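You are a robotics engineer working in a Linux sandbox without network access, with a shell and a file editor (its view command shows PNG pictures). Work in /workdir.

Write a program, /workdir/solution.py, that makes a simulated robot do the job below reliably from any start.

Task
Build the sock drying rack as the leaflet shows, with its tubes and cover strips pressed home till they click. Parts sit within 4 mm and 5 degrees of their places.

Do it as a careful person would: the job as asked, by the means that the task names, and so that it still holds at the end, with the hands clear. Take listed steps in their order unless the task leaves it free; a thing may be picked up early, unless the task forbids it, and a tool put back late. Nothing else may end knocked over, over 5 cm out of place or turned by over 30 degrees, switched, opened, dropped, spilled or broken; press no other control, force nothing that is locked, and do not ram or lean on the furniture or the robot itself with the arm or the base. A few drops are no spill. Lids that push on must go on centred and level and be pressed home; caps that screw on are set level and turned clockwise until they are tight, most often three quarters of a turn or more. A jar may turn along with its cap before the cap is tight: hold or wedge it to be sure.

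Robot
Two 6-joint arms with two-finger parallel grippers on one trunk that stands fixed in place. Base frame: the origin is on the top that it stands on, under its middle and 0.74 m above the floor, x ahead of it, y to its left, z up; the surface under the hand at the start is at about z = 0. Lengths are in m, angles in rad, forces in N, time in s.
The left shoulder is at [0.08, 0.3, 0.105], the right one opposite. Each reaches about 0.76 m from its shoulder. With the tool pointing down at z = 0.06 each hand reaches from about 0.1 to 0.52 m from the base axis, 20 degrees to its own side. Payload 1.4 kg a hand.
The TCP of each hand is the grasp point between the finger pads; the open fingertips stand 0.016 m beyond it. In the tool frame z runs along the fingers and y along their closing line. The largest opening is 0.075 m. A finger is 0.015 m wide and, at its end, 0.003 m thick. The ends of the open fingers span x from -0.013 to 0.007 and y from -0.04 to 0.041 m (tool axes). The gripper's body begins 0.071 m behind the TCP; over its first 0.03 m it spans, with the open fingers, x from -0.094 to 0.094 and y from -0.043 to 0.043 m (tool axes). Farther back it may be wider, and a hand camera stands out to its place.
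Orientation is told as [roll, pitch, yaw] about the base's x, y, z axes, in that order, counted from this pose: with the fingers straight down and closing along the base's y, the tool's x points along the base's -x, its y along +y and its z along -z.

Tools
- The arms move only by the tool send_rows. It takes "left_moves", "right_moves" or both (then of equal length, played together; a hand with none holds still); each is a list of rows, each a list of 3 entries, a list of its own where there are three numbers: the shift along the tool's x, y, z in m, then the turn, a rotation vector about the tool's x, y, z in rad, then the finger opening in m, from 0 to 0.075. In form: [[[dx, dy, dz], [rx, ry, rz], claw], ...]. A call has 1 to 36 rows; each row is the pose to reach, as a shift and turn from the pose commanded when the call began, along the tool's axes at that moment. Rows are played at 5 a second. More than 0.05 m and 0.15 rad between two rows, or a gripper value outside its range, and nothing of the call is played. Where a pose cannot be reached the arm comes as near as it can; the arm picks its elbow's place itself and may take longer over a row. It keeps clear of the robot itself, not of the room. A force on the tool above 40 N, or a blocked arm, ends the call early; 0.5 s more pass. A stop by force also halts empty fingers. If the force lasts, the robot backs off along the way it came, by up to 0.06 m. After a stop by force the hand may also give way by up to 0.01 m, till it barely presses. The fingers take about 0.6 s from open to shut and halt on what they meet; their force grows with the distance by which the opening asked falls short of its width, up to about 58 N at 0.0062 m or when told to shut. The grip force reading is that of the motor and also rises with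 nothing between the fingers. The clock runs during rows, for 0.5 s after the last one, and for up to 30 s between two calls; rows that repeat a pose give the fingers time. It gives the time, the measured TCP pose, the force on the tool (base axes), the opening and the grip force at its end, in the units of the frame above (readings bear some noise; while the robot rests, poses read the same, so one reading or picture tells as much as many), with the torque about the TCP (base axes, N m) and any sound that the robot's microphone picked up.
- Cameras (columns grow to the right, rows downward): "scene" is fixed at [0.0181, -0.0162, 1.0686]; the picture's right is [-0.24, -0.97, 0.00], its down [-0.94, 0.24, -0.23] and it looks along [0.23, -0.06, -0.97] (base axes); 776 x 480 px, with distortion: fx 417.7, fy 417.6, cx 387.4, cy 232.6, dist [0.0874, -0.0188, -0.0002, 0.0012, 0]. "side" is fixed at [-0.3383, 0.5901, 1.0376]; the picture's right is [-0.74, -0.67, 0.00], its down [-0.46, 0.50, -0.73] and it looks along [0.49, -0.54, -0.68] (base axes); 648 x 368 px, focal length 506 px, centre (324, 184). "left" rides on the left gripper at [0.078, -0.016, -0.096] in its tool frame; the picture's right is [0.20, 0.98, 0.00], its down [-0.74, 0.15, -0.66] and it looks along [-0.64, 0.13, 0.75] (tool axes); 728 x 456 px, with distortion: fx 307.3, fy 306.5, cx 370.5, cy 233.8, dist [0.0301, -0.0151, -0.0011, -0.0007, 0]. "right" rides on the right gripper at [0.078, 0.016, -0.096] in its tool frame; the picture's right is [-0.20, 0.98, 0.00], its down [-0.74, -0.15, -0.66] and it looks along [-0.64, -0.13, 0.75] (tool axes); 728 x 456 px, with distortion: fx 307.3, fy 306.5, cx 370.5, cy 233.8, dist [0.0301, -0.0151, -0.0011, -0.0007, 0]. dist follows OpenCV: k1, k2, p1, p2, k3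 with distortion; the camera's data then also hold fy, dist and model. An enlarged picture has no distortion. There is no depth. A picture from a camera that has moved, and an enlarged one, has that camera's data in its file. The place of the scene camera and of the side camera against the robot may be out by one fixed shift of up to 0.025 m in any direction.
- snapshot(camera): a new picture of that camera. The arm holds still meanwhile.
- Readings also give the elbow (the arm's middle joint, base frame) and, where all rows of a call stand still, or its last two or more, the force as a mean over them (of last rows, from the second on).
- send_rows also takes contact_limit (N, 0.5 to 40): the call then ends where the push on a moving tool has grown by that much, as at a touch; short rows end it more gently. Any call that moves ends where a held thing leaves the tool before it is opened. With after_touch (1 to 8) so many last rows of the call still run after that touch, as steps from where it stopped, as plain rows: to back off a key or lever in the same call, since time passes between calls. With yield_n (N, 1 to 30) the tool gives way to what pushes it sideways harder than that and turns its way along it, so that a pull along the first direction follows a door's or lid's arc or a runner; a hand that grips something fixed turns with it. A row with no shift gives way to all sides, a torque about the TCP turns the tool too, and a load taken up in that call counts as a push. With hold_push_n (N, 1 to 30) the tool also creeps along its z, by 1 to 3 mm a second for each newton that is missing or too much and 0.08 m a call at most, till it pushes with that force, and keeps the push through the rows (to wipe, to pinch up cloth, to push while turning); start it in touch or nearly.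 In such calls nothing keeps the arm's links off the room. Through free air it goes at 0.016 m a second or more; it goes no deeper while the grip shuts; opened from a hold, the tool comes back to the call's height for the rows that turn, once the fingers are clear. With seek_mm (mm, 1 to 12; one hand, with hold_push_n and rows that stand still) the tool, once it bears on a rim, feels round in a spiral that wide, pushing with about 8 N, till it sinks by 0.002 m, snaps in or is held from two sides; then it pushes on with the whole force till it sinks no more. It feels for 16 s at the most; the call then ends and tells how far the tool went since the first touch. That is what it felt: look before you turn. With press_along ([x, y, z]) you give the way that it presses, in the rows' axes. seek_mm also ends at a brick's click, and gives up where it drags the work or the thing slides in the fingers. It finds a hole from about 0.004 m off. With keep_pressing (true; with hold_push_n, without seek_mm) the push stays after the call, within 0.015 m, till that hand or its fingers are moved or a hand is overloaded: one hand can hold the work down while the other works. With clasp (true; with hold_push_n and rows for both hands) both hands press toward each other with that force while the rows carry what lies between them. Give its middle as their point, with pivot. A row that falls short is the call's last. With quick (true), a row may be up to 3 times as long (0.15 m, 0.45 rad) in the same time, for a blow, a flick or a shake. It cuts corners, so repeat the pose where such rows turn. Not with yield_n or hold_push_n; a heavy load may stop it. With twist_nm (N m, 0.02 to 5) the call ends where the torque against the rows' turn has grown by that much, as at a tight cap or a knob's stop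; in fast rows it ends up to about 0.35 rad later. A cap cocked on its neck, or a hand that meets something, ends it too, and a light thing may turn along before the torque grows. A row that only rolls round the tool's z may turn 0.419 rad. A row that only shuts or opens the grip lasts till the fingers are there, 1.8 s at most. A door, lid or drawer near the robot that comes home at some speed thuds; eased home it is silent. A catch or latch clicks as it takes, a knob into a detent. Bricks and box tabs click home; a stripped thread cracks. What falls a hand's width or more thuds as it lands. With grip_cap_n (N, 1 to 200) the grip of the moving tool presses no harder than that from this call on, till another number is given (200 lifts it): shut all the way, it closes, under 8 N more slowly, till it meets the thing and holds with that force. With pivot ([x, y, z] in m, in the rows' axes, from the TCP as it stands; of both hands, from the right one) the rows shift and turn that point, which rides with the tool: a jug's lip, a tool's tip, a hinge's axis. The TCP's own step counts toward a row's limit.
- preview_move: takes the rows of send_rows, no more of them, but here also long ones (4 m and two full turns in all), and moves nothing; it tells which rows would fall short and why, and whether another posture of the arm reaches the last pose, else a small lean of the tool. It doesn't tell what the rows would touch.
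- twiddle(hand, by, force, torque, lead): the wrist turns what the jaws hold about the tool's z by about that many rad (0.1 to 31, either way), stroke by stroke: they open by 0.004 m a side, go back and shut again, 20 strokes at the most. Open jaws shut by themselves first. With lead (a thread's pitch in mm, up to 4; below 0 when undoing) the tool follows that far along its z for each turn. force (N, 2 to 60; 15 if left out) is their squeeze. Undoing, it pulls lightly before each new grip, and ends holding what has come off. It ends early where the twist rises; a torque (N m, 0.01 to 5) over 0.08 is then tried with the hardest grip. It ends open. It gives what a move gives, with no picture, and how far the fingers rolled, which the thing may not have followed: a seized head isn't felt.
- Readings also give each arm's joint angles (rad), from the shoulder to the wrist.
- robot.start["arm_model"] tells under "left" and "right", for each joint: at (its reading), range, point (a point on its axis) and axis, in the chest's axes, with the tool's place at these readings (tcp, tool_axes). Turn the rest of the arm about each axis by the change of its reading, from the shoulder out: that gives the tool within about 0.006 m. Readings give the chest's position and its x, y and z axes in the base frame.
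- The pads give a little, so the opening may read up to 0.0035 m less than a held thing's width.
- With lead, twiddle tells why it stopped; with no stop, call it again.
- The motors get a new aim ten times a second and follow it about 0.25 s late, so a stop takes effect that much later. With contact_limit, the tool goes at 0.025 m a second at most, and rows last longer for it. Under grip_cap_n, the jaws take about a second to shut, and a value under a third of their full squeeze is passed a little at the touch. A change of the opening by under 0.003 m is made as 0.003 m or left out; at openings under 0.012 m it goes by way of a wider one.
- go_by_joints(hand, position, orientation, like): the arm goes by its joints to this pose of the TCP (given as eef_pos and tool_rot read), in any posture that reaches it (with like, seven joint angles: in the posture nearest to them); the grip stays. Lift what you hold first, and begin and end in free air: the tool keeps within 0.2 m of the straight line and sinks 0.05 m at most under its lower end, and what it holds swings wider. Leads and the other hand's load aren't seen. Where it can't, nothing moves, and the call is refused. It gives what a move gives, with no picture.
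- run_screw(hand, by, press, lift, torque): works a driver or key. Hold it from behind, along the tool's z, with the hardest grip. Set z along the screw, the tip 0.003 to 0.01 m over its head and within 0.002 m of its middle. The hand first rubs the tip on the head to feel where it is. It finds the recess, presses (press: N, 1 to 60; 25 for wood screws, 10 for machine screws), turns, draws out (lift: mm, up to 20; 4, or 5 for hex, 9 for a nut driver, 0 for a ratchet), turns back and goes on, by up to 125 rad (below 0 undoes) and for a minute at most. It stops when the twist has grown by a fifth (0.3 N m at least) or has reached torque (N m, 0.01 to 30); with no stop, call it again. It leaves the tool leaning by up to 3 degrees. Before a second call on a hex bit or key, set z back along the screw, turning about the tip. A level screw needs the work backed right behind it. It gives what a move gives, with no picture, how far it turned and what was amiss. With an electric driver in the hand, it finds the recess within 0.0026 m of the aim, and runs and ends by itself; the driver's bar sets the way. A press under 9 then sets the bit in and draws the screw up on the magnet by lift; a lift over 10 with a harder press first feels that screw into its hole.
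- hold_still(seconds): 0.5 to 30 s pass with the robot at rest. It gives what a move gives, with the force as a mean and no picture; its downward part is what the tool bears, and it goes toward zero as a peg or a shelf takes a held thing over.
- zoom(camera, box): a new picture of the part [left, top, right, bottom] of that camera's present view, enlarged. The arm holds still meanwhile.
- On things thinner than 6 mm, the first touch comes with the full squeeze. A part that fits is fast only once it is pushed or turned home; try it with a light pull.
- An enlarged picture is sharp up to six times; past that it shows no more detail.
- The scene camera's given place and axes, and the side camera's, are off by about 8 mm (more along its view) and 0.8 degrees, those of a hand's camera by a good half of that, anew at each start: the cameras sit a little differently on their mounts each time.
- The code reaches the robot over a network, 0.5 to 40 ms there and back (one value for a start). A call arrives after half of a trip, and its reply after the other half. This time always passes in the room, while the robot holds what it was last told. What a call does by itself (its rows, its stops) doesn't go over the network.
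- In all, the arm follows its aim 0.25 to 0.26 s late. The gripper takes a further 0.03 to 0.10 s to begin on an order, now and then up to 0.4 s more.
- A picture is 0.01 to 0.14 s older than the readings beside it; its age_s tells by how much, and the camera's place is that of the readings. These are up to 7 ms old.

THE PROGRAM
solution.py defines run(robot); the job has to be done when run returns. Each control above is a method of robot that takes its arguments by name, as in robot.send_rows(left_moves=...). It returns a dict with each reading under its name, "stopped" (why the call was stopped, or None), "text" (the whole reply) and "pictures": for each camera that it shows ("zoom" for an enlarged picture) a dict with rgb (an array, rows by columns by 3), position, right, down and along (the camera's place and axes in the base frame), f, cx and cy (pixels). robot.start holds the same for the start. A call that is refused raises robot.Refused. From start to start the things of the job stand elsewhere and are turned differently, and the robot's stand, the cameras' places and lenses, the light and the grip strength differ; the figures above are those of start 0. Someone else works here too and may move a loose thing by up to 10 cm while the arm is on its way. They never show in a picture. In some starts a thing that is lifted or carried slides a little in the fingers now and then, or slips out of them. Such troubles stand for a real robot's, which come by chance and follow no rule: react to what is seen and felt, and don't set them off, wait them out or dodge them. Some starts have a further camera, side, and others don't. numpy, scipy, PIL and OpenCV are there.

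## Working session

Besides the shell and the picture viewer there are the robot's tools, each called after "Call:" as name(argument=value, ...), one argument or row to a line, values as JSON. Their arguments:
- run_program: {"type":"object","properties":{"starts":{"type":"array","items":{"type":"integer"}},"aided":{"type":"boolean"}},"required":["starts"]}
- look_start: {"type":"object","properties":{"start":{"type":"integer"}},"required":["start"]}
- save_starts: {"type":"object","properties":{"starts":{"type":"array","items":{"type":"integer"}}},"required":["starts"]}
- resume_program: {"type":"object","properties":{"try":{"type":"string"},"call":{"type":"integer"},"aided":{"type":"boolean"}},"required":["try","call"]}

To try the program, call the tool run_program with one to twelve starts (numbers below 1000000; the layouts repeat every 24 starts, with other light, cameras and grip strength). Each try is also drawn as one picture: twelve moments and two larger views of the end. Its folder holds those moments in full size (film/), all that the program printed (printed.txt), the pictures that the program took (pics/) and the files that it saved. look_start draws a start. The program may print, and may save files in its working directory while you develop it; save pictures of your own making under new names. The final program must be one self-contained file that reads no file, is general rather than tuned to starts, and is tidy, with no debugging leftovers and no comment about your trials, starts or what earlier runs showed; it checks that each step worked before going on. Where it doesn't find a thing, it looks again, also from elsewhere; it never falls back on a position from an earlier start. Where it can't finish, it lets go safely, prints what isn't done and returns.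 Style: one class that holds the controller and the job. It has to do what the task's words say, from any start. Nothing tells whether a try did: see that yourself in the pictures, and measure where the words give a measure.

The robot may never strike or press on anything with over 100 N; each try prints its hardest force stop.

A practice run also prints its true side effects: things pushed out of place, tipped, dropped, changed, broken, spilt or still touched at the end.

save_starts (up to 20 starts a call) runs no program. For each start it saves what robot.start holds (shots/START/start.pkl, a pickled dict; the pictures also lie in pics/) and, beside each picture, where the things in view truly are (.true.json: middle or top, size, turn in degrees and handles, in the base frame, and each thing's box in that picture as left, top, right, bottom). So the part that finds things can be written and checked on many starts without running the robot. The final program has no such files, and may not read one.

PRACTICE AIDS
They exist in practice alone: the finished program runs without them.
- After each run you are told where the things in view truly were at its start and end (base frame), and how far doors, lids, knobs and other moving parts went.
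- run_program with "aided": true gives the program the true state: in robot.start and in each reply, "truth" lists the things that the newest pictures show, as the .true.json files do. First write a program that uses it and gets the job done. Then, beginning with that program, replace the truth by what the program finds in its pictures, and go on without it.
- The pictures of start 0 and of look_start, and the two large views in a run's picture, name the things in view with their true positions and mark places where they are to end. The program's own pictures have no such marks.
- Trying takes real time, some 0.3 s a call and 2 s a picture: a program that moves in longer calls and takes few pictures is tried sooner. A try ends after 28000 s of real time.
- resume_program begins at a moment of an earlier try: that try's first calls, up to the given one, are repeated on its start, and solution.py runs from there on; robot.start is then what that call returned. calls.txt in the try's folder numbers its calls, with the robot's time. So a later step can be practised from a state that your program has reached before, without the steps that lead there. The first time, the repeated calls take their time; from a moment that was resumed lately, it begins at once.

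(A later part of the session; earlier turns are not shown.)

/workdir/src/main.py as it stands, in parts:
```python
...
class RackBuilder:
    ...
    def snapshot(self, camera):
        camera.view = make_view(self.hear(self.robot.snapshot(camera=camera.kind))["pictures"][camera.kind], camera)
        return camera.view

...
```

```bash
cd /workdir && awk '{printf "%s:%s:%s ", $1,$2,substr($4,1,4)} END{print ""}' runs/052_start7052/calls.txt | tr ' ' '\n' | sed -n 590,800p | tr '\n' ' '; echo; cat mk.sh; cat src/dev.py; cat resume.sh
```

```text
590:1203.6:zoom 591:1203.6:zoom 592:1209.0:send 593:1209.1:snap 594:1209.1:zoom 595:1209.2:zoom 596:1214.5:send 597:1214.5:snap 598:1214.6:zoom 599:1214.6:zoom 600:1217.2:send 601:1218.3:send 602:1220.2:send 603:1220.3:snap 604:1220.3:zoom 605:1220.4:zoom 606:1222.3:send 607:1223.3:send 608:1225.0:send 609:1225.0:snap 610:1225.1:zoom 611:1225.2:zoom 612:1232.5:send 613:1237.5:send 614:1241.3:send 615:1245.7:send 616:1245.7:snap 617:1245.8:zoom 618:1250.7:send 619:1254.3:send 620:1254.3:snap 621:1254.3:zoom 622:1259.8:send 623:1261.4:send 624:1264.5:send 625:1266.7:send 626:1268.8:send 627:1270.6:send 628:1275.7:send 629:1279.2:send 630:1279.3:snap 631:1279.3:zoom 632:1289.6:send 633:1293.7:send 634:1293.8:snap 635:1293.8:zoom 636:1295.8:send 637:1296.7:send 638:1297.7:send 639:1298.6:send 640:1299.8:send 641:1301.5:send 642:1308.6:send 643:1311.8:send 644:1312.6:go_b 645:1314.1:hold 646:1314.9:go_b 647:1319.5:send 648:1323.7:send 649:1323.7:snap 650:1323.8:zoom 651:1324.1:snap 652:1324.1:zoom 653:1324.4:zoom 654:1325.2:zoom 655:1325.4:zoom 656:1325.6:zoom 657:1325.9:zoom 658:1326.1:zoom 659:1326.3:zoom 660:1327.1:zoom 661:1327.4:zoom 662:1332.7:send 663:1336.5:send 664:1340.7:send 665:1340.8:snap 666:1340.8:zoom 667:1343.0:send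 668:1343.9:send 669:1344.9:send 670:1345.8:send 671:1347.0:send 672:1348.7:send 673:1354.5:send 674:1355.5:go_b 675:1360.2:send 676:1364.4:send 677:1366.3:send 678:1366.4:snap 679:1366.4:zoom 680:1366.5:zoom 681:1372.3:send 682:1372.4:snap 683:1372.4:zoom 684:1372.5:zoom 685:1377.8:send 686:1377.8:snap 687:1377.9:zoom 688:1378.0:zoom 689:1380.6:send 690:1381.7:send 691:1383.3:send 692:1383.3:snap 693:1383.4:zoom 694:1383.4:zoom 695:1385.2:send 696:1386.1:send 697:1387.8:send 698:1387.9:snap 699:1388.0:zoom 700:1388.0:zoom 701:1393.5:send 702:1397.9:send 703:1399.4:send 704:1404.8:send 705:1407.4:send 706:1407.5:snap 707:1407.6:zoom 708:1412.5:send 709:1416.1:send 710:1416.1:snap 711:1416.2:zoom 712:1421.5:send 713:1425.6:send 714:1427.2:send 715:1430.3:send 716:1432.5:send 717:1434.2:send 718:1436.0:send 719:1439.1:send 720:1440.9:send 721:1443.0:send 722:1443.0:snap 723:1443.1:zoom 724:1448.4:send 725:1452.6:send 726:1454.1:send 727:1457.5:send 728:1459.8:send 729:1461.8:send 730:1463.1:send 731:1466.2:send 732:1468.0:send 733:1470.1:send 734:1470.2:snap 735:1470.2:zoom 736:1475.7:send 737:1479.8:send 738:1481.4:send 739:1484.7:send 740:1486.9:send 741:1488.8:send 742:1490.8:send 743:1494.2:send 744:1496.0:send 745:1498.1:send 746:1498.2:snap 747:1498.2:zoom 748:1503.5:send 749:1507.7:send 750:1511.8:send 751:1513.3:send 752:1516.5:send 753:1518.7:send 754:1520.4:send 755:1522.2:send 756:1525.3:send 757:1527.2:send 758:1528.0:go_b 759:1532.6:send 760:1536.1:send 761:1536.2:snap 762:1536.3:zoom 763:1537.5:go_b 764:1545.2:send 765:1548.0:send 766:1548.0:snap 767:1548.1:zoom 768:1553.4:send 769:1557.5:send 770:1561.7:send 771:1563.2:send 772:1567.2:send 773:1569.7:send 774:1571.9:send 775:1573.6:send 776:1577.6:send 777:1579.3:send 778:1583.1:send 779:1583.1:snap 780:1583.2:zoom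 781:1588.8:send 782:1590.3:send 783:1594.3:send 784:1596.8:send 785:1599.0:send 786:1601.1:send 787:1605.3:send 788:1607.0:send 789:1611.7:send 790:1611.7:snap 791:1611.8:zoom 792:1617.6:send 793:1621.7:send 794:1623.3:send 795:1627.4:send 796:1630.2:send 797:1632.5:send 798:1634.9:send 799:1639.3:send 800:1641.0:send 
#!/bin/bash
# mk.sh [dev [extra files]] | final
cd /workdir
if [ "$1" = final ]; then cat src/{kin,shapes,vision,plan,main}.py > solution.py
else shift; cat src/{kin,shapes,vision,plan,main,draw,dev}.py "$@" > solution.py; fi
python3 -m py_compile solution.py && wc -l solution.py

# ======== dev only
import sys,pickle,time,traceback,os
np.set_printoptions(precision=1,suppress=True,linewidth=170)
DEV=SimpleNamespace(times={},truth=[],n=0,b=None,t=0,calls=0,t0=time.time(),out=open('log.txt','w',buffering=1))
def say(*a): print(f'[{DEV.calls} {DEV.t:.0f}s]',*a,file=DEV.out)
NAMES={'rack base':('base',.017),'notched rail':('rail',.0235),'cover strip':('strip',.005),'drying rod':('rod',0),'upright tube':('tube',.08),'tube holder':('holder',.016)}
def mid(t): return apply(where(t),[0,0,dict(NAMES.values()).get(t.kind,0)])
def versus(t):
    c=[x for x in DEV.truth if NAMES.get(x['name'],'?')[0]==t.kind]
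    if not c: return f'{t.kind}@{mid(t)*1000}'
    x=min(c,key=lambda x:np.linalg.norm(x['centre']-mid(t)))
    return f"{t.kind} true {np.array(x['centre'])*1000} tilt {x['tilt']} est-true {(mid(t)-x['centre'])*1000}"
class Spy:
    def __init__(s,r): s.r=r;s.start=r.start;s.Refused=r.Refused
    def __getattr__(s,n):
        def f(**k):
            t=time.time();r=getattr(s.r,n)(**k);e=DEV.times.setdefault(n+k.get('camera',''),[0,0]);e[0]+=1;e[1]+=time.time()-t;DEV.calls+=1;DEV.t=r.get('time',DEV.t)
            if r.get('truth') and r.get('pictures'):
                DEV.truth=r['truth']+([x for x in DEV.truth if all(x['name']!=y['name'] or np.abs(np.subtract(x['centre'],y['centre'])).max()>.003 for y in r['truth'])] if n=='zoom' else [])
            if r.get('pictures'): os.makedirs('rp',exist_ok=True);pickle.dump((n,k,[{a:b for a,b in p.items() if a!='rgb'} for p in r['pictures'].values()][0],r.get('truth')),open(f'rp/{DEV.calls}.pkl','wb'))
            extra=[l for l in r['text'].split('\n') if l and not l.startswith(('time','left_','right_','chest','taken','left joints allow','right joints allow','stops so far'))]
            if r.get('stopped'): say('STOPPED',r['stopped'])
            if extra and n not in('zoom',): say('TEXT',n,extra)
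            return r
        return f
_fit=fit_edges
def fit_edges(views,things,free,occ,rounds=9):
    before=[t.local for t in free];F=_fit(views,things,free,occ,rounds);DEV.n+=1
    os.makedirs('fits',exist_ok=True);tile([draw(F,v) for v in views],min(2,len(views)),f'fits/{DEV.n:03d}.jpg')
    sup={}
    for g in F.groups: sup.setdefault((g.view.camera,),None) if 0 else None
    kinds=sorted({t.kind for t in things})
    say(f'  fit {DEV.n}',' | '.join(c.kind+': '+' '.join('%s %.2f/%d'%(k,*s) for k in kinds for s in[support(F,[t for t in things if t.kind==k],c)] if s[1]) for c in {id(v.camera):v.camera for v in views}.values()))
    if len(free)<5: say('     ',*[f'{t.kind} {twist(inv(b)@t.local)*1000}' for t,b in zip(free,before)])
    return F
def wrap(name,after=None,before=None):
    f=getattr(RackBuilder,name)
    def g(self,*a,**k):
        if before: before(self,*a,**k)
        r=f(self,*a,**k)
        if after: after(self,r,*a,**k)
        return r
    setattr(RackBuilder,name,g)
def dpose(A,B): return np.r_[B[:3,3]-A[:3,3],twist(B@inv(A))[3:]]*1000
wrap('survey',lambda s,r:[say(versus(t)) for DEV.truth in[s.robot.start.get('truth',[])] for t in s.things] if not s.arms[0].sightings else 0)
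wrap('calibrate',lambda s,r,a:say('errors',a.hand,len(a.sightings),a.errors*1000))
wrap('settle',lambda s,r,a,q,*k,**kw:say('settle',dpose(link_frames(q)[6],link_frames(a.q)[6])))
DEV.trail=[]
DEV.joints=open('joints.txt','w',buffering=1)
def played(s,r,a,*k,**kw):
    DEV.trail.append(where(a.tool)[:3,3]);names=[f.name for f in traceback.extract_stack() if f.name not in('g','played')][-3:]
    print(DEV.calls,a.hand,'/'.join(names),a.load.kind if a.load else '-',*np.r_[DEV.q0,a.command-a.sag,a.sag+np.zeros(6),a.q].round(4).tolist(),file=DEV.joints)
wrap('play',played,lambda s,a,*k,**kw:setattr(DEV,'q0',a.q))
wrap('draw_out',lambda s,r,*a:r or say('!! STUCK'))
wrap('glide',lambda s,r,a,T,*k,**kw:say('glide',dpose(T,where(a.tool)),'F',r[a.hand+'_ft_force'],'gap',a.gap,*(['trail',*[(p-T[:3,3])@T[:3,:3]*1000 for p in DEV.trail]] if kw else [])),lambda *a,**k:DEV.trail.clear())
wrap('press',lambda s,r,a,T,p,f:say('press',f,dpose(T,where(a.tool)),'F',r.get(a.hand+'_mean force')))
_hits=agreement
def agreement(F,t):
    r=_hits(F,t);say('  hits',r);return r
wrap('look',lambda s,r,a,loose=(),*k,**kw:[say('   ',versus(t)) for t in [*loose,a.load] if t and t.shape])
_mis=misplacement
def misplacement(p,T):
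    r=_mis(p,T);f=sys._getframe(1).f_code.co_name
    if f!='inspect' or abs(r).max()>.0015: say('misplaced',f,p.kind,r.ravel()*1000)
    return r
_align=align
def align(v,t,m,*a,**k):
    b=m.local;r=_align(v,t,m,*a,**k);d=twist(inv(b)@m.local)*1000
    if r: say('  ALIGN',m.kind,t[0].kind,d)
    return r
wrap('insert',lambda s,r,*a:say('inserted' if r else '!! MISS'))
wrap('post_watcher',lambda s,r,a,t:say('watcher',s.other(a).watching,where(s.other(a).camera)[:3,3]*1000,s.other(a).q))
wrap('pick',before=lambda s,a,p,g:say('==== PICK',a.hand,p.kind,mid(p)*1000,'grasp',g[:3,3]*1000,np.degrees(np.arctan2(g[0,2],-g[2,2])).round()))
wrap('place',lambda s,r,a,t:say('==== PLACED' if s.part.seat else '==== LAID',s.part.kind,apply(inv(where(t)),mid(s.part))*1000),lambda s,a,t:say('==== PLACE',s.part.kind,t.local[:3,3]*1000,where(t)[:3,3]*1000))
wrap('best_turn',lambda s,r,a,p,T,g:say('turn',np.degrees(Rotation.from_matrix(r[:3,:3]).as_euler('xyz')),'q',(posture(a,where(T)@r@g)*100).round(),'guard',guard_clearance(a,posture(a,where(T)@r@g)[None])*1000))
wrap('opening_for',lambda s,r,a,p,T:r>HANDLING[p.kind].opening+.001 and say('!! wide',round(r*1000)))
wrap('put_back',before=lambda s,a:say('!! PUTBACK'))
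wrap('lose',before=lambda s,t:say('!! LOSE',t.kind,mid(t)*1000))
wrap('try_out',lambda s,r,t,*a:say('  try',t.kind,round(r[0],2),mid(t)*1000))
wrap('locate',lambda s,r,t,c:say('locate',t.kind,bool(r),versus(t)))
def keep(s,r):
    for t in s.of_kind(s.part.kind): t.seat and say('   ',versus(t))
    dump(s,f'st/{DEV.calls}.pkl')
wrap('inspect',keep)
wrap('recover',before=lambda s,a:a is s.arms[0] and say('!! TROUBLE',traceback.format_exc().strip().split('\n')[-1],'IN',[f.name for f in traceback.extract_tb(sys.exc_info()[2]) if f.name!='g']))
wrap('press_with_fingertips',before=lambda s,t:say('==== PRESS'))
def dump(s,name,extra=None):
    cams=[s.scene]+[a.camera for a in s.arms]+[SimpleNamespace(view=s.outset)]*bool(s.outset);rgb=[c.view.rgb for c in cams]
    for c in cams: c.view.rgb=None
    os.makedirs(name.split('/')[0],exist_ok=True);pickle.dump({**{k:v for k,v in vars(s).items() if k not in('robot','troubles')},'extra':extra},open(name,'wb'))
    for c,x in zip(cams,rgb): c.view.rgb=x
wrap('look',before=lambda s,a,loose=(),subject=None,sliding=None:dump(s,f'lk/{DEV.calls}.pkl',(a,loose,subject,sliding)))
_run=run;RESUME=None
def run(robot):
    try:
        if RESUME:
            b=RackBuilder.__new__(RackBuilder);vars(b).update(pickle.loads(RESUME));b.robot=Spy(robot);b.troubles=RuntimeError,ValueError,robot.Refused
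            for a in b.arms: a.sag=0;a.in_step=False
            b.outset=b.snapshot(b.scene);b.assemble()
        else: _run(Spy(robot))
    except Exception: say(traceback.format_exc());print(traceback.format_exc()[-600:])
    print('real',round(time.time()-DEV.t0),'cpu',round(time.process_time()),{k:(a,round(b)) for k,(a,b) in DEV.times.items()})
#!/bin/bash
# resume.sh RUN START CALL [extra] : builds a dev solution that goes on from the saved state
cd /workdir; python3 -c "
import zlib,base64
print('import zlib,base64\nRESUME=zlib.decompress(base64.b64decode(%r))'%base64.b64encode(zlib.compress(open('runs/%03d_start$2/st/$3.pkl'%$1,'rb').read())));print('DEV.calls=$3;SERIALS=itertools.count(1000)')" > exp/state.py; ./mk.sh dev exp/state.py $4
```

```bash
cd /workdir && grep -n -E 'PRESSES|STRIP_TOP|RAIL_TOP|RAIL_LEVEL' src/*.py | head -30; grep -n -A22 'def strip_shape' src/shapes.py; grep -n -A16 'def rail_shape' src/shapes.py; ls runs/052_start7052/pics | awk -F_ '$1>=628 && $1<=730' | grep png | tr '\n' ' '; cat mont.py | head -20
```

```text
src/main.py:12:         "strip": [np.eye(4), shifted((0, STRIP_TOP / 2, HALF_WIDTH)) @ turned(0, np.pi / 2)]}
src/main.py:17:PRESS_SPOTS = {"tube": [(0, 0, TUBE_LENGTH)], "strip": [(x, 0, STRIP_TOP) for x in (0, -0.08, 0.08, 0)]}
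src/main.py:271:        for level in (0, RAIL_LEVEL + RAIL_TOP)[:1 + thing.astray]:
src/main.py:656:        for force in PRESSES:
src/main.py:722:            put(cover, where(part) @ shifted(RAIL_TOP * UP), part, None)
src/plan.py:64:STRIP_GRASPS = with_makeshifts(bar_grasps(0.0175, ALONG_BAR), side_grasps(STRIP_TOP / 2, 0.0175, ALONG_BAR[::2]))
src/plan.py:82:PRESSES = (14, 22, 28, 34)  # N, tried in turn till a part clicks
src/plan.py:231:        aim = q + press_offset(arm, q, tips, PRESSES[-2], slant)
src/shapes.py:7:HALF_BAR, HALF_WIDTH, PEG_X, STRIP_TOP = 0.1075, 0.010, 0.0991, 0.0098
src/shapes.py:8:RAIL_UNDER, RAIL_NOTCH, RAIL_TOP, PEG_TOP = 0.0168, 0.0278, 0.039, 0.046
src/shapes.py:10:RAIL_LEVEL = TRAY_FLOOR + TUBE_LENGTH - 0.016
src/shapes.py:106:    pieces += bulk((-HALF_BAR, -HALF_WIDTH, RAIL_UNDER), (HALF_BAR, HALF_WIDTH, RAIL_TOP))
src/shapes.py:109:        tooth = [(a, RAIL_NOTCH), (a, RAIL_TOP - bevel), (a + bevel, RAIL_TOP),
src/shapes.py:110:                 (b - bevel, RAIL_TOP), (b, RAIL_TOP - bevel), (b, RAIL_NOTCH)]
src/shapes.py:121:        pieces += cylinder((s * PEG_X, 0, RAIL_TOP), (s * PEG_X, 0, PEG_TOP), 0.0028, TEAL, rims=(1,), count=10)
src/shapes.py:122:        pieces += bulk((s * PEG_X, 0, RAIL_TOP), (s * PEG_X, 0, PEG_TOP - 0.002), 0.003)
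src/shapes.py:135:    ends = (-HALF_BAR, -HALF_WIDTH, 0), (HALF_BAR, HALF_WIDTH, STRIP_TOP)
src/shapes.py:138:        pieces += circle((s * PEG_X, 0, STRIP_TOP), UP, 0.0035, YELLOW)
src/shapes.py:258:             "rail": [shifted((x, 0, RAIL_LEVEL)) @ across for x in (-SOCKET_X, SOCKET_X)],
src/shapes.py:259:             "rod": [shifted((0, y, RAIL_LEVEL + RAIL_NOTCH + ROD_R)) for y in NOTCHES],
src/shapes.py:260:             "strip": [shifted((x, 0, RAIL_LEVEL + RAIL_TOP)) @ across for x in (-SOCKET_X, SOCKET_X)]}
134:def strip_shape():
135-    ends = (-HALF_BAR, -HALF_WIDTH, 0), (HALF_BAR, HALF_WIDTH, STRIP_TOP)
136-    pieces = box(*ends, YELLOW, 0.003) + bulk(*ends)
137-    for s in (-1, 1):
138-        pieces += circle((s * PEG_X, 0, STRIP_TOP), UP, 0.0035, YELLOW)
139-    return make_shape(pieces)
140-
141-
142-def holder_shape():
143-    ends = (-0.115, -0.03, 0), (0.115, 0.03, 0.032)
144-    return make_shape(box(*ends, WOOD, 0.006) + bulk(*ends))
145-
146-
147-def rest_shape():
148-    pieces = bulk((-0.08, -0.1075, 0), (0.08, 0.1075, 0.008))
149-    return make_shape(sum((bulk((s * 0.055, -0.1075, 0), (s * 0.075, 0.1075, 0.025)) for s in (-1, 1)), pieces))
150-
151-
152-def leaflet_shape():
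153-    """The leaflet leans back from its lower edge, which lies along x; its back is toward +y."""
154-    return make_shape(sum((bulk((-0.22, 0.5 * z, 0), (0.22, 0.2, z + 0.045)) for z in np.arange(0, 0.26, 0.045)), []))
155-
156-
104:def rail_shape():
105-    pieces = hull(corners_of((-HALF_BAR, -HALF_WIDTH, RAIL_UNDER), (HALF_BAR, HALF_WIDTH, RAIL_NOTCH)), TEAL)
106-    pieces += bulk((-HALF_BAR, -HALF_WIDTH, RAIL_UNDER), (HALF_BAR, HALF_WIDTH, RAIL_TOP))
107-    outline, bevel, half_notch = [], 0.0018, 0.0056
108-    for a, b in zip(np.r_[-HALF_BAR, NOTCHES + half_notch], np.r_[NOTCHES - half_notch, HALF_BAR]):
109-        tooth = [(a, RAIL_NOTCH), (a, RAIL_TOP - bevel), (a + bevel, RAIL_TOP),
110-                 (b - bevel, RAIL_TOP), (b, RAIL_TOP - bevel), (b, RAIL_NOTCH)]
111-        pieces += hull([(x, y, z) for x, z in tooth for y in (-HALF_WIDTH, HALF_WIDTH)], TEAL)
112-        outline += tooth
113-    outline[0], outline[-1] = (-HALF_BAR, RAIL_UNDER), (HALF_BAR, RAIL_UNDER)
114-    for (x0, z0), (x1, z1) in zip(outline, outline[1:] + outline[:1]):
115-        pieces += line((x0, -HALF_WIDTH, z0), (x0, HALF_WIDTH, z0), TEAL, 0.007)
116-        if np.hypot(x1 - x0, z1 - z0) > 2 * bevel:
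117-            pieces += sum((line((x0, y, z0), (x1, y, z1), TEAL) for y in (-HALF_WIDTH, HALF_WIDTH)), [])
118-    for s in (-1, 1):
119-        pieces += cylinder((s * SOCKET_Y, 0, 0), (s * SOCKET_Y, 0, RAIL_UNDER), 0.0135, TEAL, count=24)
120-        pieces += bulk((s * SOCKET_Y - 0.012, -0.012, 0), (s * SOCKET_Y + 0.012, 0.012, RAIL_UNDER))
628_zoom.png 636_right.png 637_zoom.png 638_zoom.png 640_right.png 641_zoom.png 642_zoom.png 644_right.png 645_zoom.png 646_zoom.png 648_right.png 649_zoom.png 650_zoom.png 655_right.png 656_zoom.png 657_zoom.png 661_right.png 662_zoom.png 663_zoom.png 668_scene.png 669_zoom.png 672_left.png 673_zoom.png 682_scene.png 683_zoom.png 686_right.png 687_zoom.png 701_scene.png 702_zoom.png 703_scene.png 704_zoom.png 705_zoom.png 706_zoom.png 707_zoom.png 708_zoom.png 709_zoom.png 710_zoom.png 711_zoom.png 712_zoom.png 713_zoom.png 717_right.png 718_zoom.png 730_right.png import pickle,sys,numpy as np,cv2
def load(s): return pickle.load(open(f'shots/{s}/start.pkl','rb'))
if __name__=='__main__':
    for k in range(0,20,4):
        ims=[]
        for s in range(k,k+4):
            im=load(s)['pictures']['scene']['rgb'][:,:,::-1].copy()
            im=cv2.resize(im,(776,480))
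            cv2.putText(im,str(s),(10,30),0,1,(255,255,255),2)
            ims.append(im)
        cv2.imwrite(f'v/m{k}.png',np.vstack([np.hstack(ims[:2]),np.hstack(ims[2:])]))
    for s in range(20):
        d=load(s)
        print(s,d['left_eef_pos'],d['right_eef_pos'],list(d['pictures']))
        for c in ('scene','left'):
            p=d['pictures'][c]; print('    ',p['rgb'].shape,p['position'],p['along'],p['f'],p.get('dist'))
```

```bash
cd /workdir && ./mk.sh dev && cat show.py | head -20; cat tile.py | head; cat brief.sh seg.sh
```

```text
2111 solution.py
# show.py COLS SCALE run_start:fit ...
import sys,cv2,glob,numpy as np
exec(open('/workdir/src/draw.py').read())
ims=[]
for a in sys.argv[3:]:
    r,s,n=a.split(':')
    for k in n.split(','): ims.append(cv2.imread(f'/workdir/runs/{int(r):03d}_start{s}/fits/{int(k):03d}.jpg'))
tile(ims,int(sys.argv[1]),sc=float(sys.argv[2]))
import sys,cv2,numpy as np
out,cols=sys.argv[1],int(sys.argv[2]); fs=sys.argv[3:]
sc=1.0
if fs[0].replace('.','').isdigit(): sc=float(fs[0]); fs=fs[1:]
ims=[cv2.imread(f) for f in fs]
H=max(i.shape[0] for i in ims);W=max(i.shape[1] for i in ims)
ims=[cv2.copyMakeBorder(i,0,H-i.shape[0],0,W-i.shape[1],0) for i in ims]
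while len(ims)%cols: ims.append(ims[0]*0)
im=np.vstack([np.hstack(ims[i:i+cols]) for i in range(0,len(ims),cols)])
cv2.imwrite(out,cv2.resize(im,None,fx=sc,fy=sc,interpolation=cv2.INTER_AREA))
#!/bin/bash
# brief.sh RUN : one line of events per start
python3 - $1 <<'P'
import sys,re,glob
for d in sorted(glob.glob(f'/workdir/runs/{int(sys.argv[1]):03d}_start*')):
    out=[];seen=set()
    for l in open(d+'/log.txt'):
        m=re.match(r'\[(\d+) \d+s\] +(.*)',l)
        if not m:
            if 'Error' in l and 'raise' not in l: out.append(l.strip()[:80])
            continue
        n,t=m[1],m[2];w=t.split()
        if t.startswith('==== PICK'): out.append(f'{n}:{w[2][0]}-{w[3]}')
        elif t.startswith('==== PLACED'): out[-1]+='.'
        elif t.startswith('==== LAID'): out.append('laid')
        elif t.startswith('==== PRESS'): out.append('P')
        elif t.startswith('!! MISS'): out.append('M')
        elif t.startswith('watcher False'): out.append('nw')
        elif t.startswith('!!'): out.append(f'<{n} '+re.sub(r'TROUBLE RuntimeError: |out of reach, approached as far as the arm can: row \d+|IN \[.*','',t[3:])[:70]+'>')
        elif t.startswith('TEXT'):
            for x in eval(t[t.index('['):]):
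                k=re.sub(r'[\d.]+','',x)
                if x=='heard: snap': out[-1]+='*'
                elif not re.search('reach|stopped',x) and (k not in seen or 'heard' in x): seen.add(k);out.append(f'<{n} {x[:110]}>')
    print(d.split('/')[-1],' '.join(out))
P
#!/bin/bash
# seg.sh RUN START FROM TO : compact log between two calls
python3 - "$@" <<'P'
import sys,re,numpy as np
r,s,a,b=map(int,sys.argv[1:5]);full=len(sys.argv)>5;base=np.zeros(3)
for l in open(f'/workdir/runs/{r:03d}_start{s}/log.txt'):
    m=re.match(r'\[(\d+) \d+s\] +(.*)',l)
    if not m: continue
    n,t=int(m[1]),m[2];e=re.search(r'est-true \[(.*)\]',t)
    if e and t.startswith('base'): base=np.array(e[1].split(),float);continue
    if not a<=n<=b: continue
    if e: t=t[:e.start()]+'err '+str((np.array(e[1].split(),float)-base).round(1))
    if not full:
        if t.startswith(('fit','settle','misplaced height')): continue
        if t.startswith('link'):
            if 'grip' not in t: continue
            t=t[t.index('grip'):]
    print(n,re.sub(r' +',' ',t).replace('[ ','[').replace('misplaced ','')[:200],end='\n' if full or not t.startswith('grip') else ' | ')
P
```

Call:
run_program(
  starts=[7052],
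  aided=true,
)

```text
start 7052: the program ran to its end; ended at 1456 s after 721 calls; force stops 0; side effects: none; picture: runs/053_start7052/film.png
truly, at the start (base frame, m): rack base middle [0.202, 0.007, 0.017], turned 98.0 degrees; notched rail middle [0.323, -0.392, 0.024], turned -176.0 degrees; notched rail middle [0.399, -0.282, 0.024], turned -1.0 degrees; drying rod middle [0.279, 0.324, 0.023], turned -63.0 degrees; drying rod middle [0.309, 0.34, 0.023], turned -63.0 degrees; drying rod middle [0.339, 0.355, 0.023], turned -63.0 degrees; drying rod middle [0.37, 0.371, 0.023], turned -63.0 degrees; drying rod middle [0.4, 0.386, 0.023], turned -63.0 degrees; drying rod middle [0.43, 0.401, 0.023], turned -63.0 degrees; upright tube middle [0.475, -0.223, 0.085], turned -88.0 degrees; upright tube middle [0.477, -0.283, 0.085], turned -88.0 degrees; upright tube middle [0.479, -0.343, 0.085], turned -85.0 degrees; upright tube middle [0.482, -0.402, 0.085], turned -88.0 degrees; cover strip middle [0.154, -0.315, 0.005], turned 173.0 degrees; cover strip middle [0.258, -0.283, 0.005], turned -7.0 degrees; tube holder middle [0.479, -0.312, 0.016], turned -88.0 degrees
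truly, at the end (base frame, m): rack base middle [0.202, 0.007, 0.017], turned 98.0 degrees; notched rail middle [0.187, 0.117, 0.174], turned -82.0 degrees; notched rail middle [0.217, -0.105, 0.174], turned -82.0 degrees; drying rod middle [0.118, -0.005, 0.183], turned -82.0 degrees; drying rod middle [0.219, 0.007, 0.183], turned -82.0 degrees; drying rod middle [0.151, -0.001, 0.183], turned -82.0 degrees; drying rod middle [0.185, 0.001, 0.183], turned 97.0 degrees; drying rod middle [0.286, 0.018, 0.183], turned -82.0 degrees; drying rod middle [0.252, 0.014, 0.183], turned -82.0 degrees; upright tube middle [0.293, -0.094, 0.086], turned 14.0 degrees; upright tube middle [0.112, 0.107, 0.086], turned 107.0 degrees; upright tube middle [0.142, -0.115, 0.086], turned -105.0 degrees; upright tube middle [0.263, 0.128, 0.086], turned 20.0 degrees; cover strip middle [0.217, -0.105, 0.194], turned 98.0 degrees; cover strip middle [0.187, 0.117, 0.194], turned 98.0 degrees
the strip is no longer where it was
real 1971 cpu 159 {'send_rows': (399, 1564), 'snapshotscene': (21, 16), 'zoomscene': (124, 94), 'snapshotleft': (43, 37), 'snapshotright': (63, 51), 'zoomleft': (41, 27), 'zoomright': (28, 20), 'go_by_joints': (2, 3)}
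```

```bash
cd /workdir && cat > solution.py <<'E'
def run(robot):
    print(robot.start["text"][-400:])
    for t in robot.snapshot(camera="scene").get("truth", []):
        if t["name"] in ("cover strip", "notched rail"):
            print(t)
E
python3 tile.py v/a.png 3 0.6 runs/052_start7052/pics/{686_right,687_zoom,701_scene,717_right,718_zoom,730_right}.png; ls runs/052_start7052/pics | awk -F_ '$1>=728 && $1<=790' | grep png | tr '\n' ' '
```

```text
730_right.png 731_zoom.png 732_zoom.png 734_right.png 735_zoom.png 736_zoom.png 738_right.png 739_zoom.png 740_zoom.png 744_right.png 745_zoom.png 746_zoom.png 750_right.png 751_zoom.png 752_zoom.png 759_scene.png 760_zoom.png 763_right.png 764_zoom.png 775_right.png 776_zoom.png 787_right.png 788_zoom.png 
```

Call:
resume_program(
  try="052_start7052",
  call=707,
  aided=true,
)

```text
start 7052: the program ran to its end; ended at 1408 s after 1 calls; force stops 0; side effects: none; picture: runs/054_start7052/film.png
truly, at the start (base frame, m): rack base middle [0.202, 0.007, 0.017], turned 98.0 degrees; notched rail middle [0.323, -0.392, 0.024], turned -176.0 degrees; notched rail middle [0.399, -0.282, 0.024], turned -1.0 degrees; drying rod middle [0.279, 0.324, 0.023], turned -63.0 degrees; drying rod middle [0.309, 0.34, 0.023], turned -63.0 degrees; drying rod middle [0.339, 0.355, 0.023], turned -63.0 degrees; drying rod middle [0.37, 0.371, 0.023], turned -63.0 degrees; drying rod middle [0.4, 0.386, 0.023], turned -63.0 degrees; drying rod middle [0.43, 0.401, 0.023], turned -63.0 degrees; upright tube middle [0.475, -0.223, 0.085], turned -88.0 degrees; upright tube middle [0.477, -0.283, 0.085], turned -88.0 degrees; upright tube middle [0.479, -0.343, 0.085], turned -85.0 degrees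; upright tube middle [0.482, -0.402, 0.085], turned -88.0 degrees; cover strip middle [0.154, -0.315, 0.005], turned 173.0 degrees; cover strip middle [0.258, -0.283, 0.005], turned -7.0 degrees; tube holder middle [0.479, -0.312, 0.016], turned -88.0 degrees
truly, at the end (base frame, m): rack base middle [0.202, 0.007, 0.017], turned 98.0 degrees; notched rail middle [0.216, -0.104, 0.174], turned -82.0 degrees; notched rail middle [0.186, 0.118, 0.174], turned -82.0 degrees; drying rod middle [0.218, 0.007, 0.183], turned 98.0 degrees; drying rod middle [0.251, 0.013, 0.183], turned 98.0 degrees; drying rod middle [0.117, -0.005, 0.183], turned -82.0 degrees; drying rod middle [0.185, 0.006, 0.183], turned 98.0 degrees; drying rod middle [0.286, 0.017, 0.183], turned -82.0 degrees; drying rod middle [0.15, 0.001, 0.183], turned -82.0 degrees; upright tube middle [0.292, -0.094, 0.086], turned 12.0 degrees; upright tube middle [0.112, 0.108, 0.086], turned 121.0 degrees; upright tube middle [0.141, -0.114, 0.086], turned -90.0 degrees; upright tube middle [0.262, 0.128, 0.086], turned 20.0 degrees; cover strip middle [0.216, -0.103, 0.194], turned 98.0 degrees; cover strip middle [0.186, 0.118, 0.194], turned -82.0 degrees
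1.99 times; it has an f, cx and cy of its own
{'name': 'notched rail', 'centre': [0.216, -0.104, 0.174], 'size': [0.027, 0.215, 0.047], 'yaw': -82.0, 'tilt': 0, 'foot_top_z': [0.15, 0.197]}
{'name': 'notched rail', 'centre': [0.186, 0.118, 0.174], 'size': [0.027, 0.215, 0.047], 'yaw': -82.0, 'tilt': 0, 'foot_top_z': [0.15, 0.197]}
{'name': 'cover strip', 'centre': [0.216, -0.103, 0.194], 'size': [0.02, 0.215, 0.01], 'yaw': 98.0, 'tilt': 180, 'foot_top_z': [0.189, 0.199]}
{'name': 'cover strip', 'centre': [0.186, 0.118, 0.194], 'size': [0.02, 0.215, 0.01], 'yaw': -82.0, 'tilt': 0, 'foot_top_z': [0.189, 0.199]}
```

View /workdir/v/a.png

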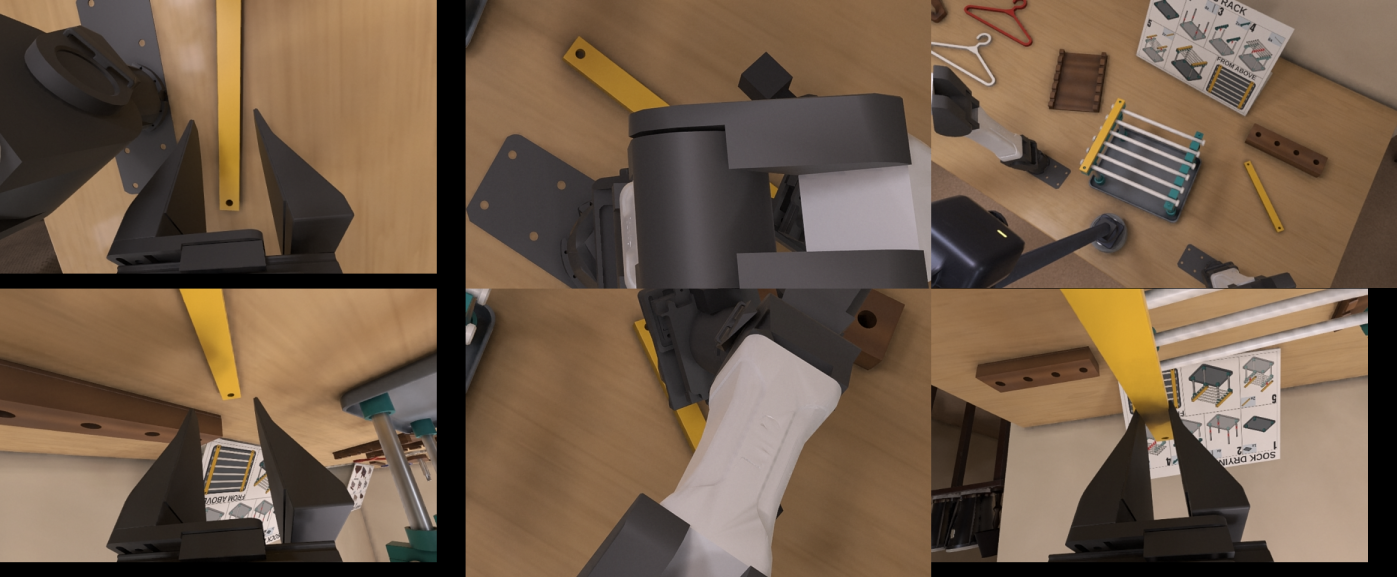

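```bash
cd /workdir && ./mk.sh final && cmp solution.py old/final_050.py && echo restored
grep -l -E 'strip true .* tilt 1[5-8][0-9]' runs/*/log.txt | while read f; do echo "== $f"; grep -E 'strip true .* tilt 1[5-8][0-9]' $f | sed -n '1p;$p' | cut -c1-140; grep -c 'does not click' $f; done
```

```text
1992 solution.py
restored
== runs/030_start607/log.txt
[726 1347s] locate strip True strip true [438. 146.   5.] tilt 180 est-true [ 4.2 -5.8 21.3]
[731 1366s]     strip true [438. 146.   5.] tilt 180 est-true [11.3 -1.4 10.1]
0
```

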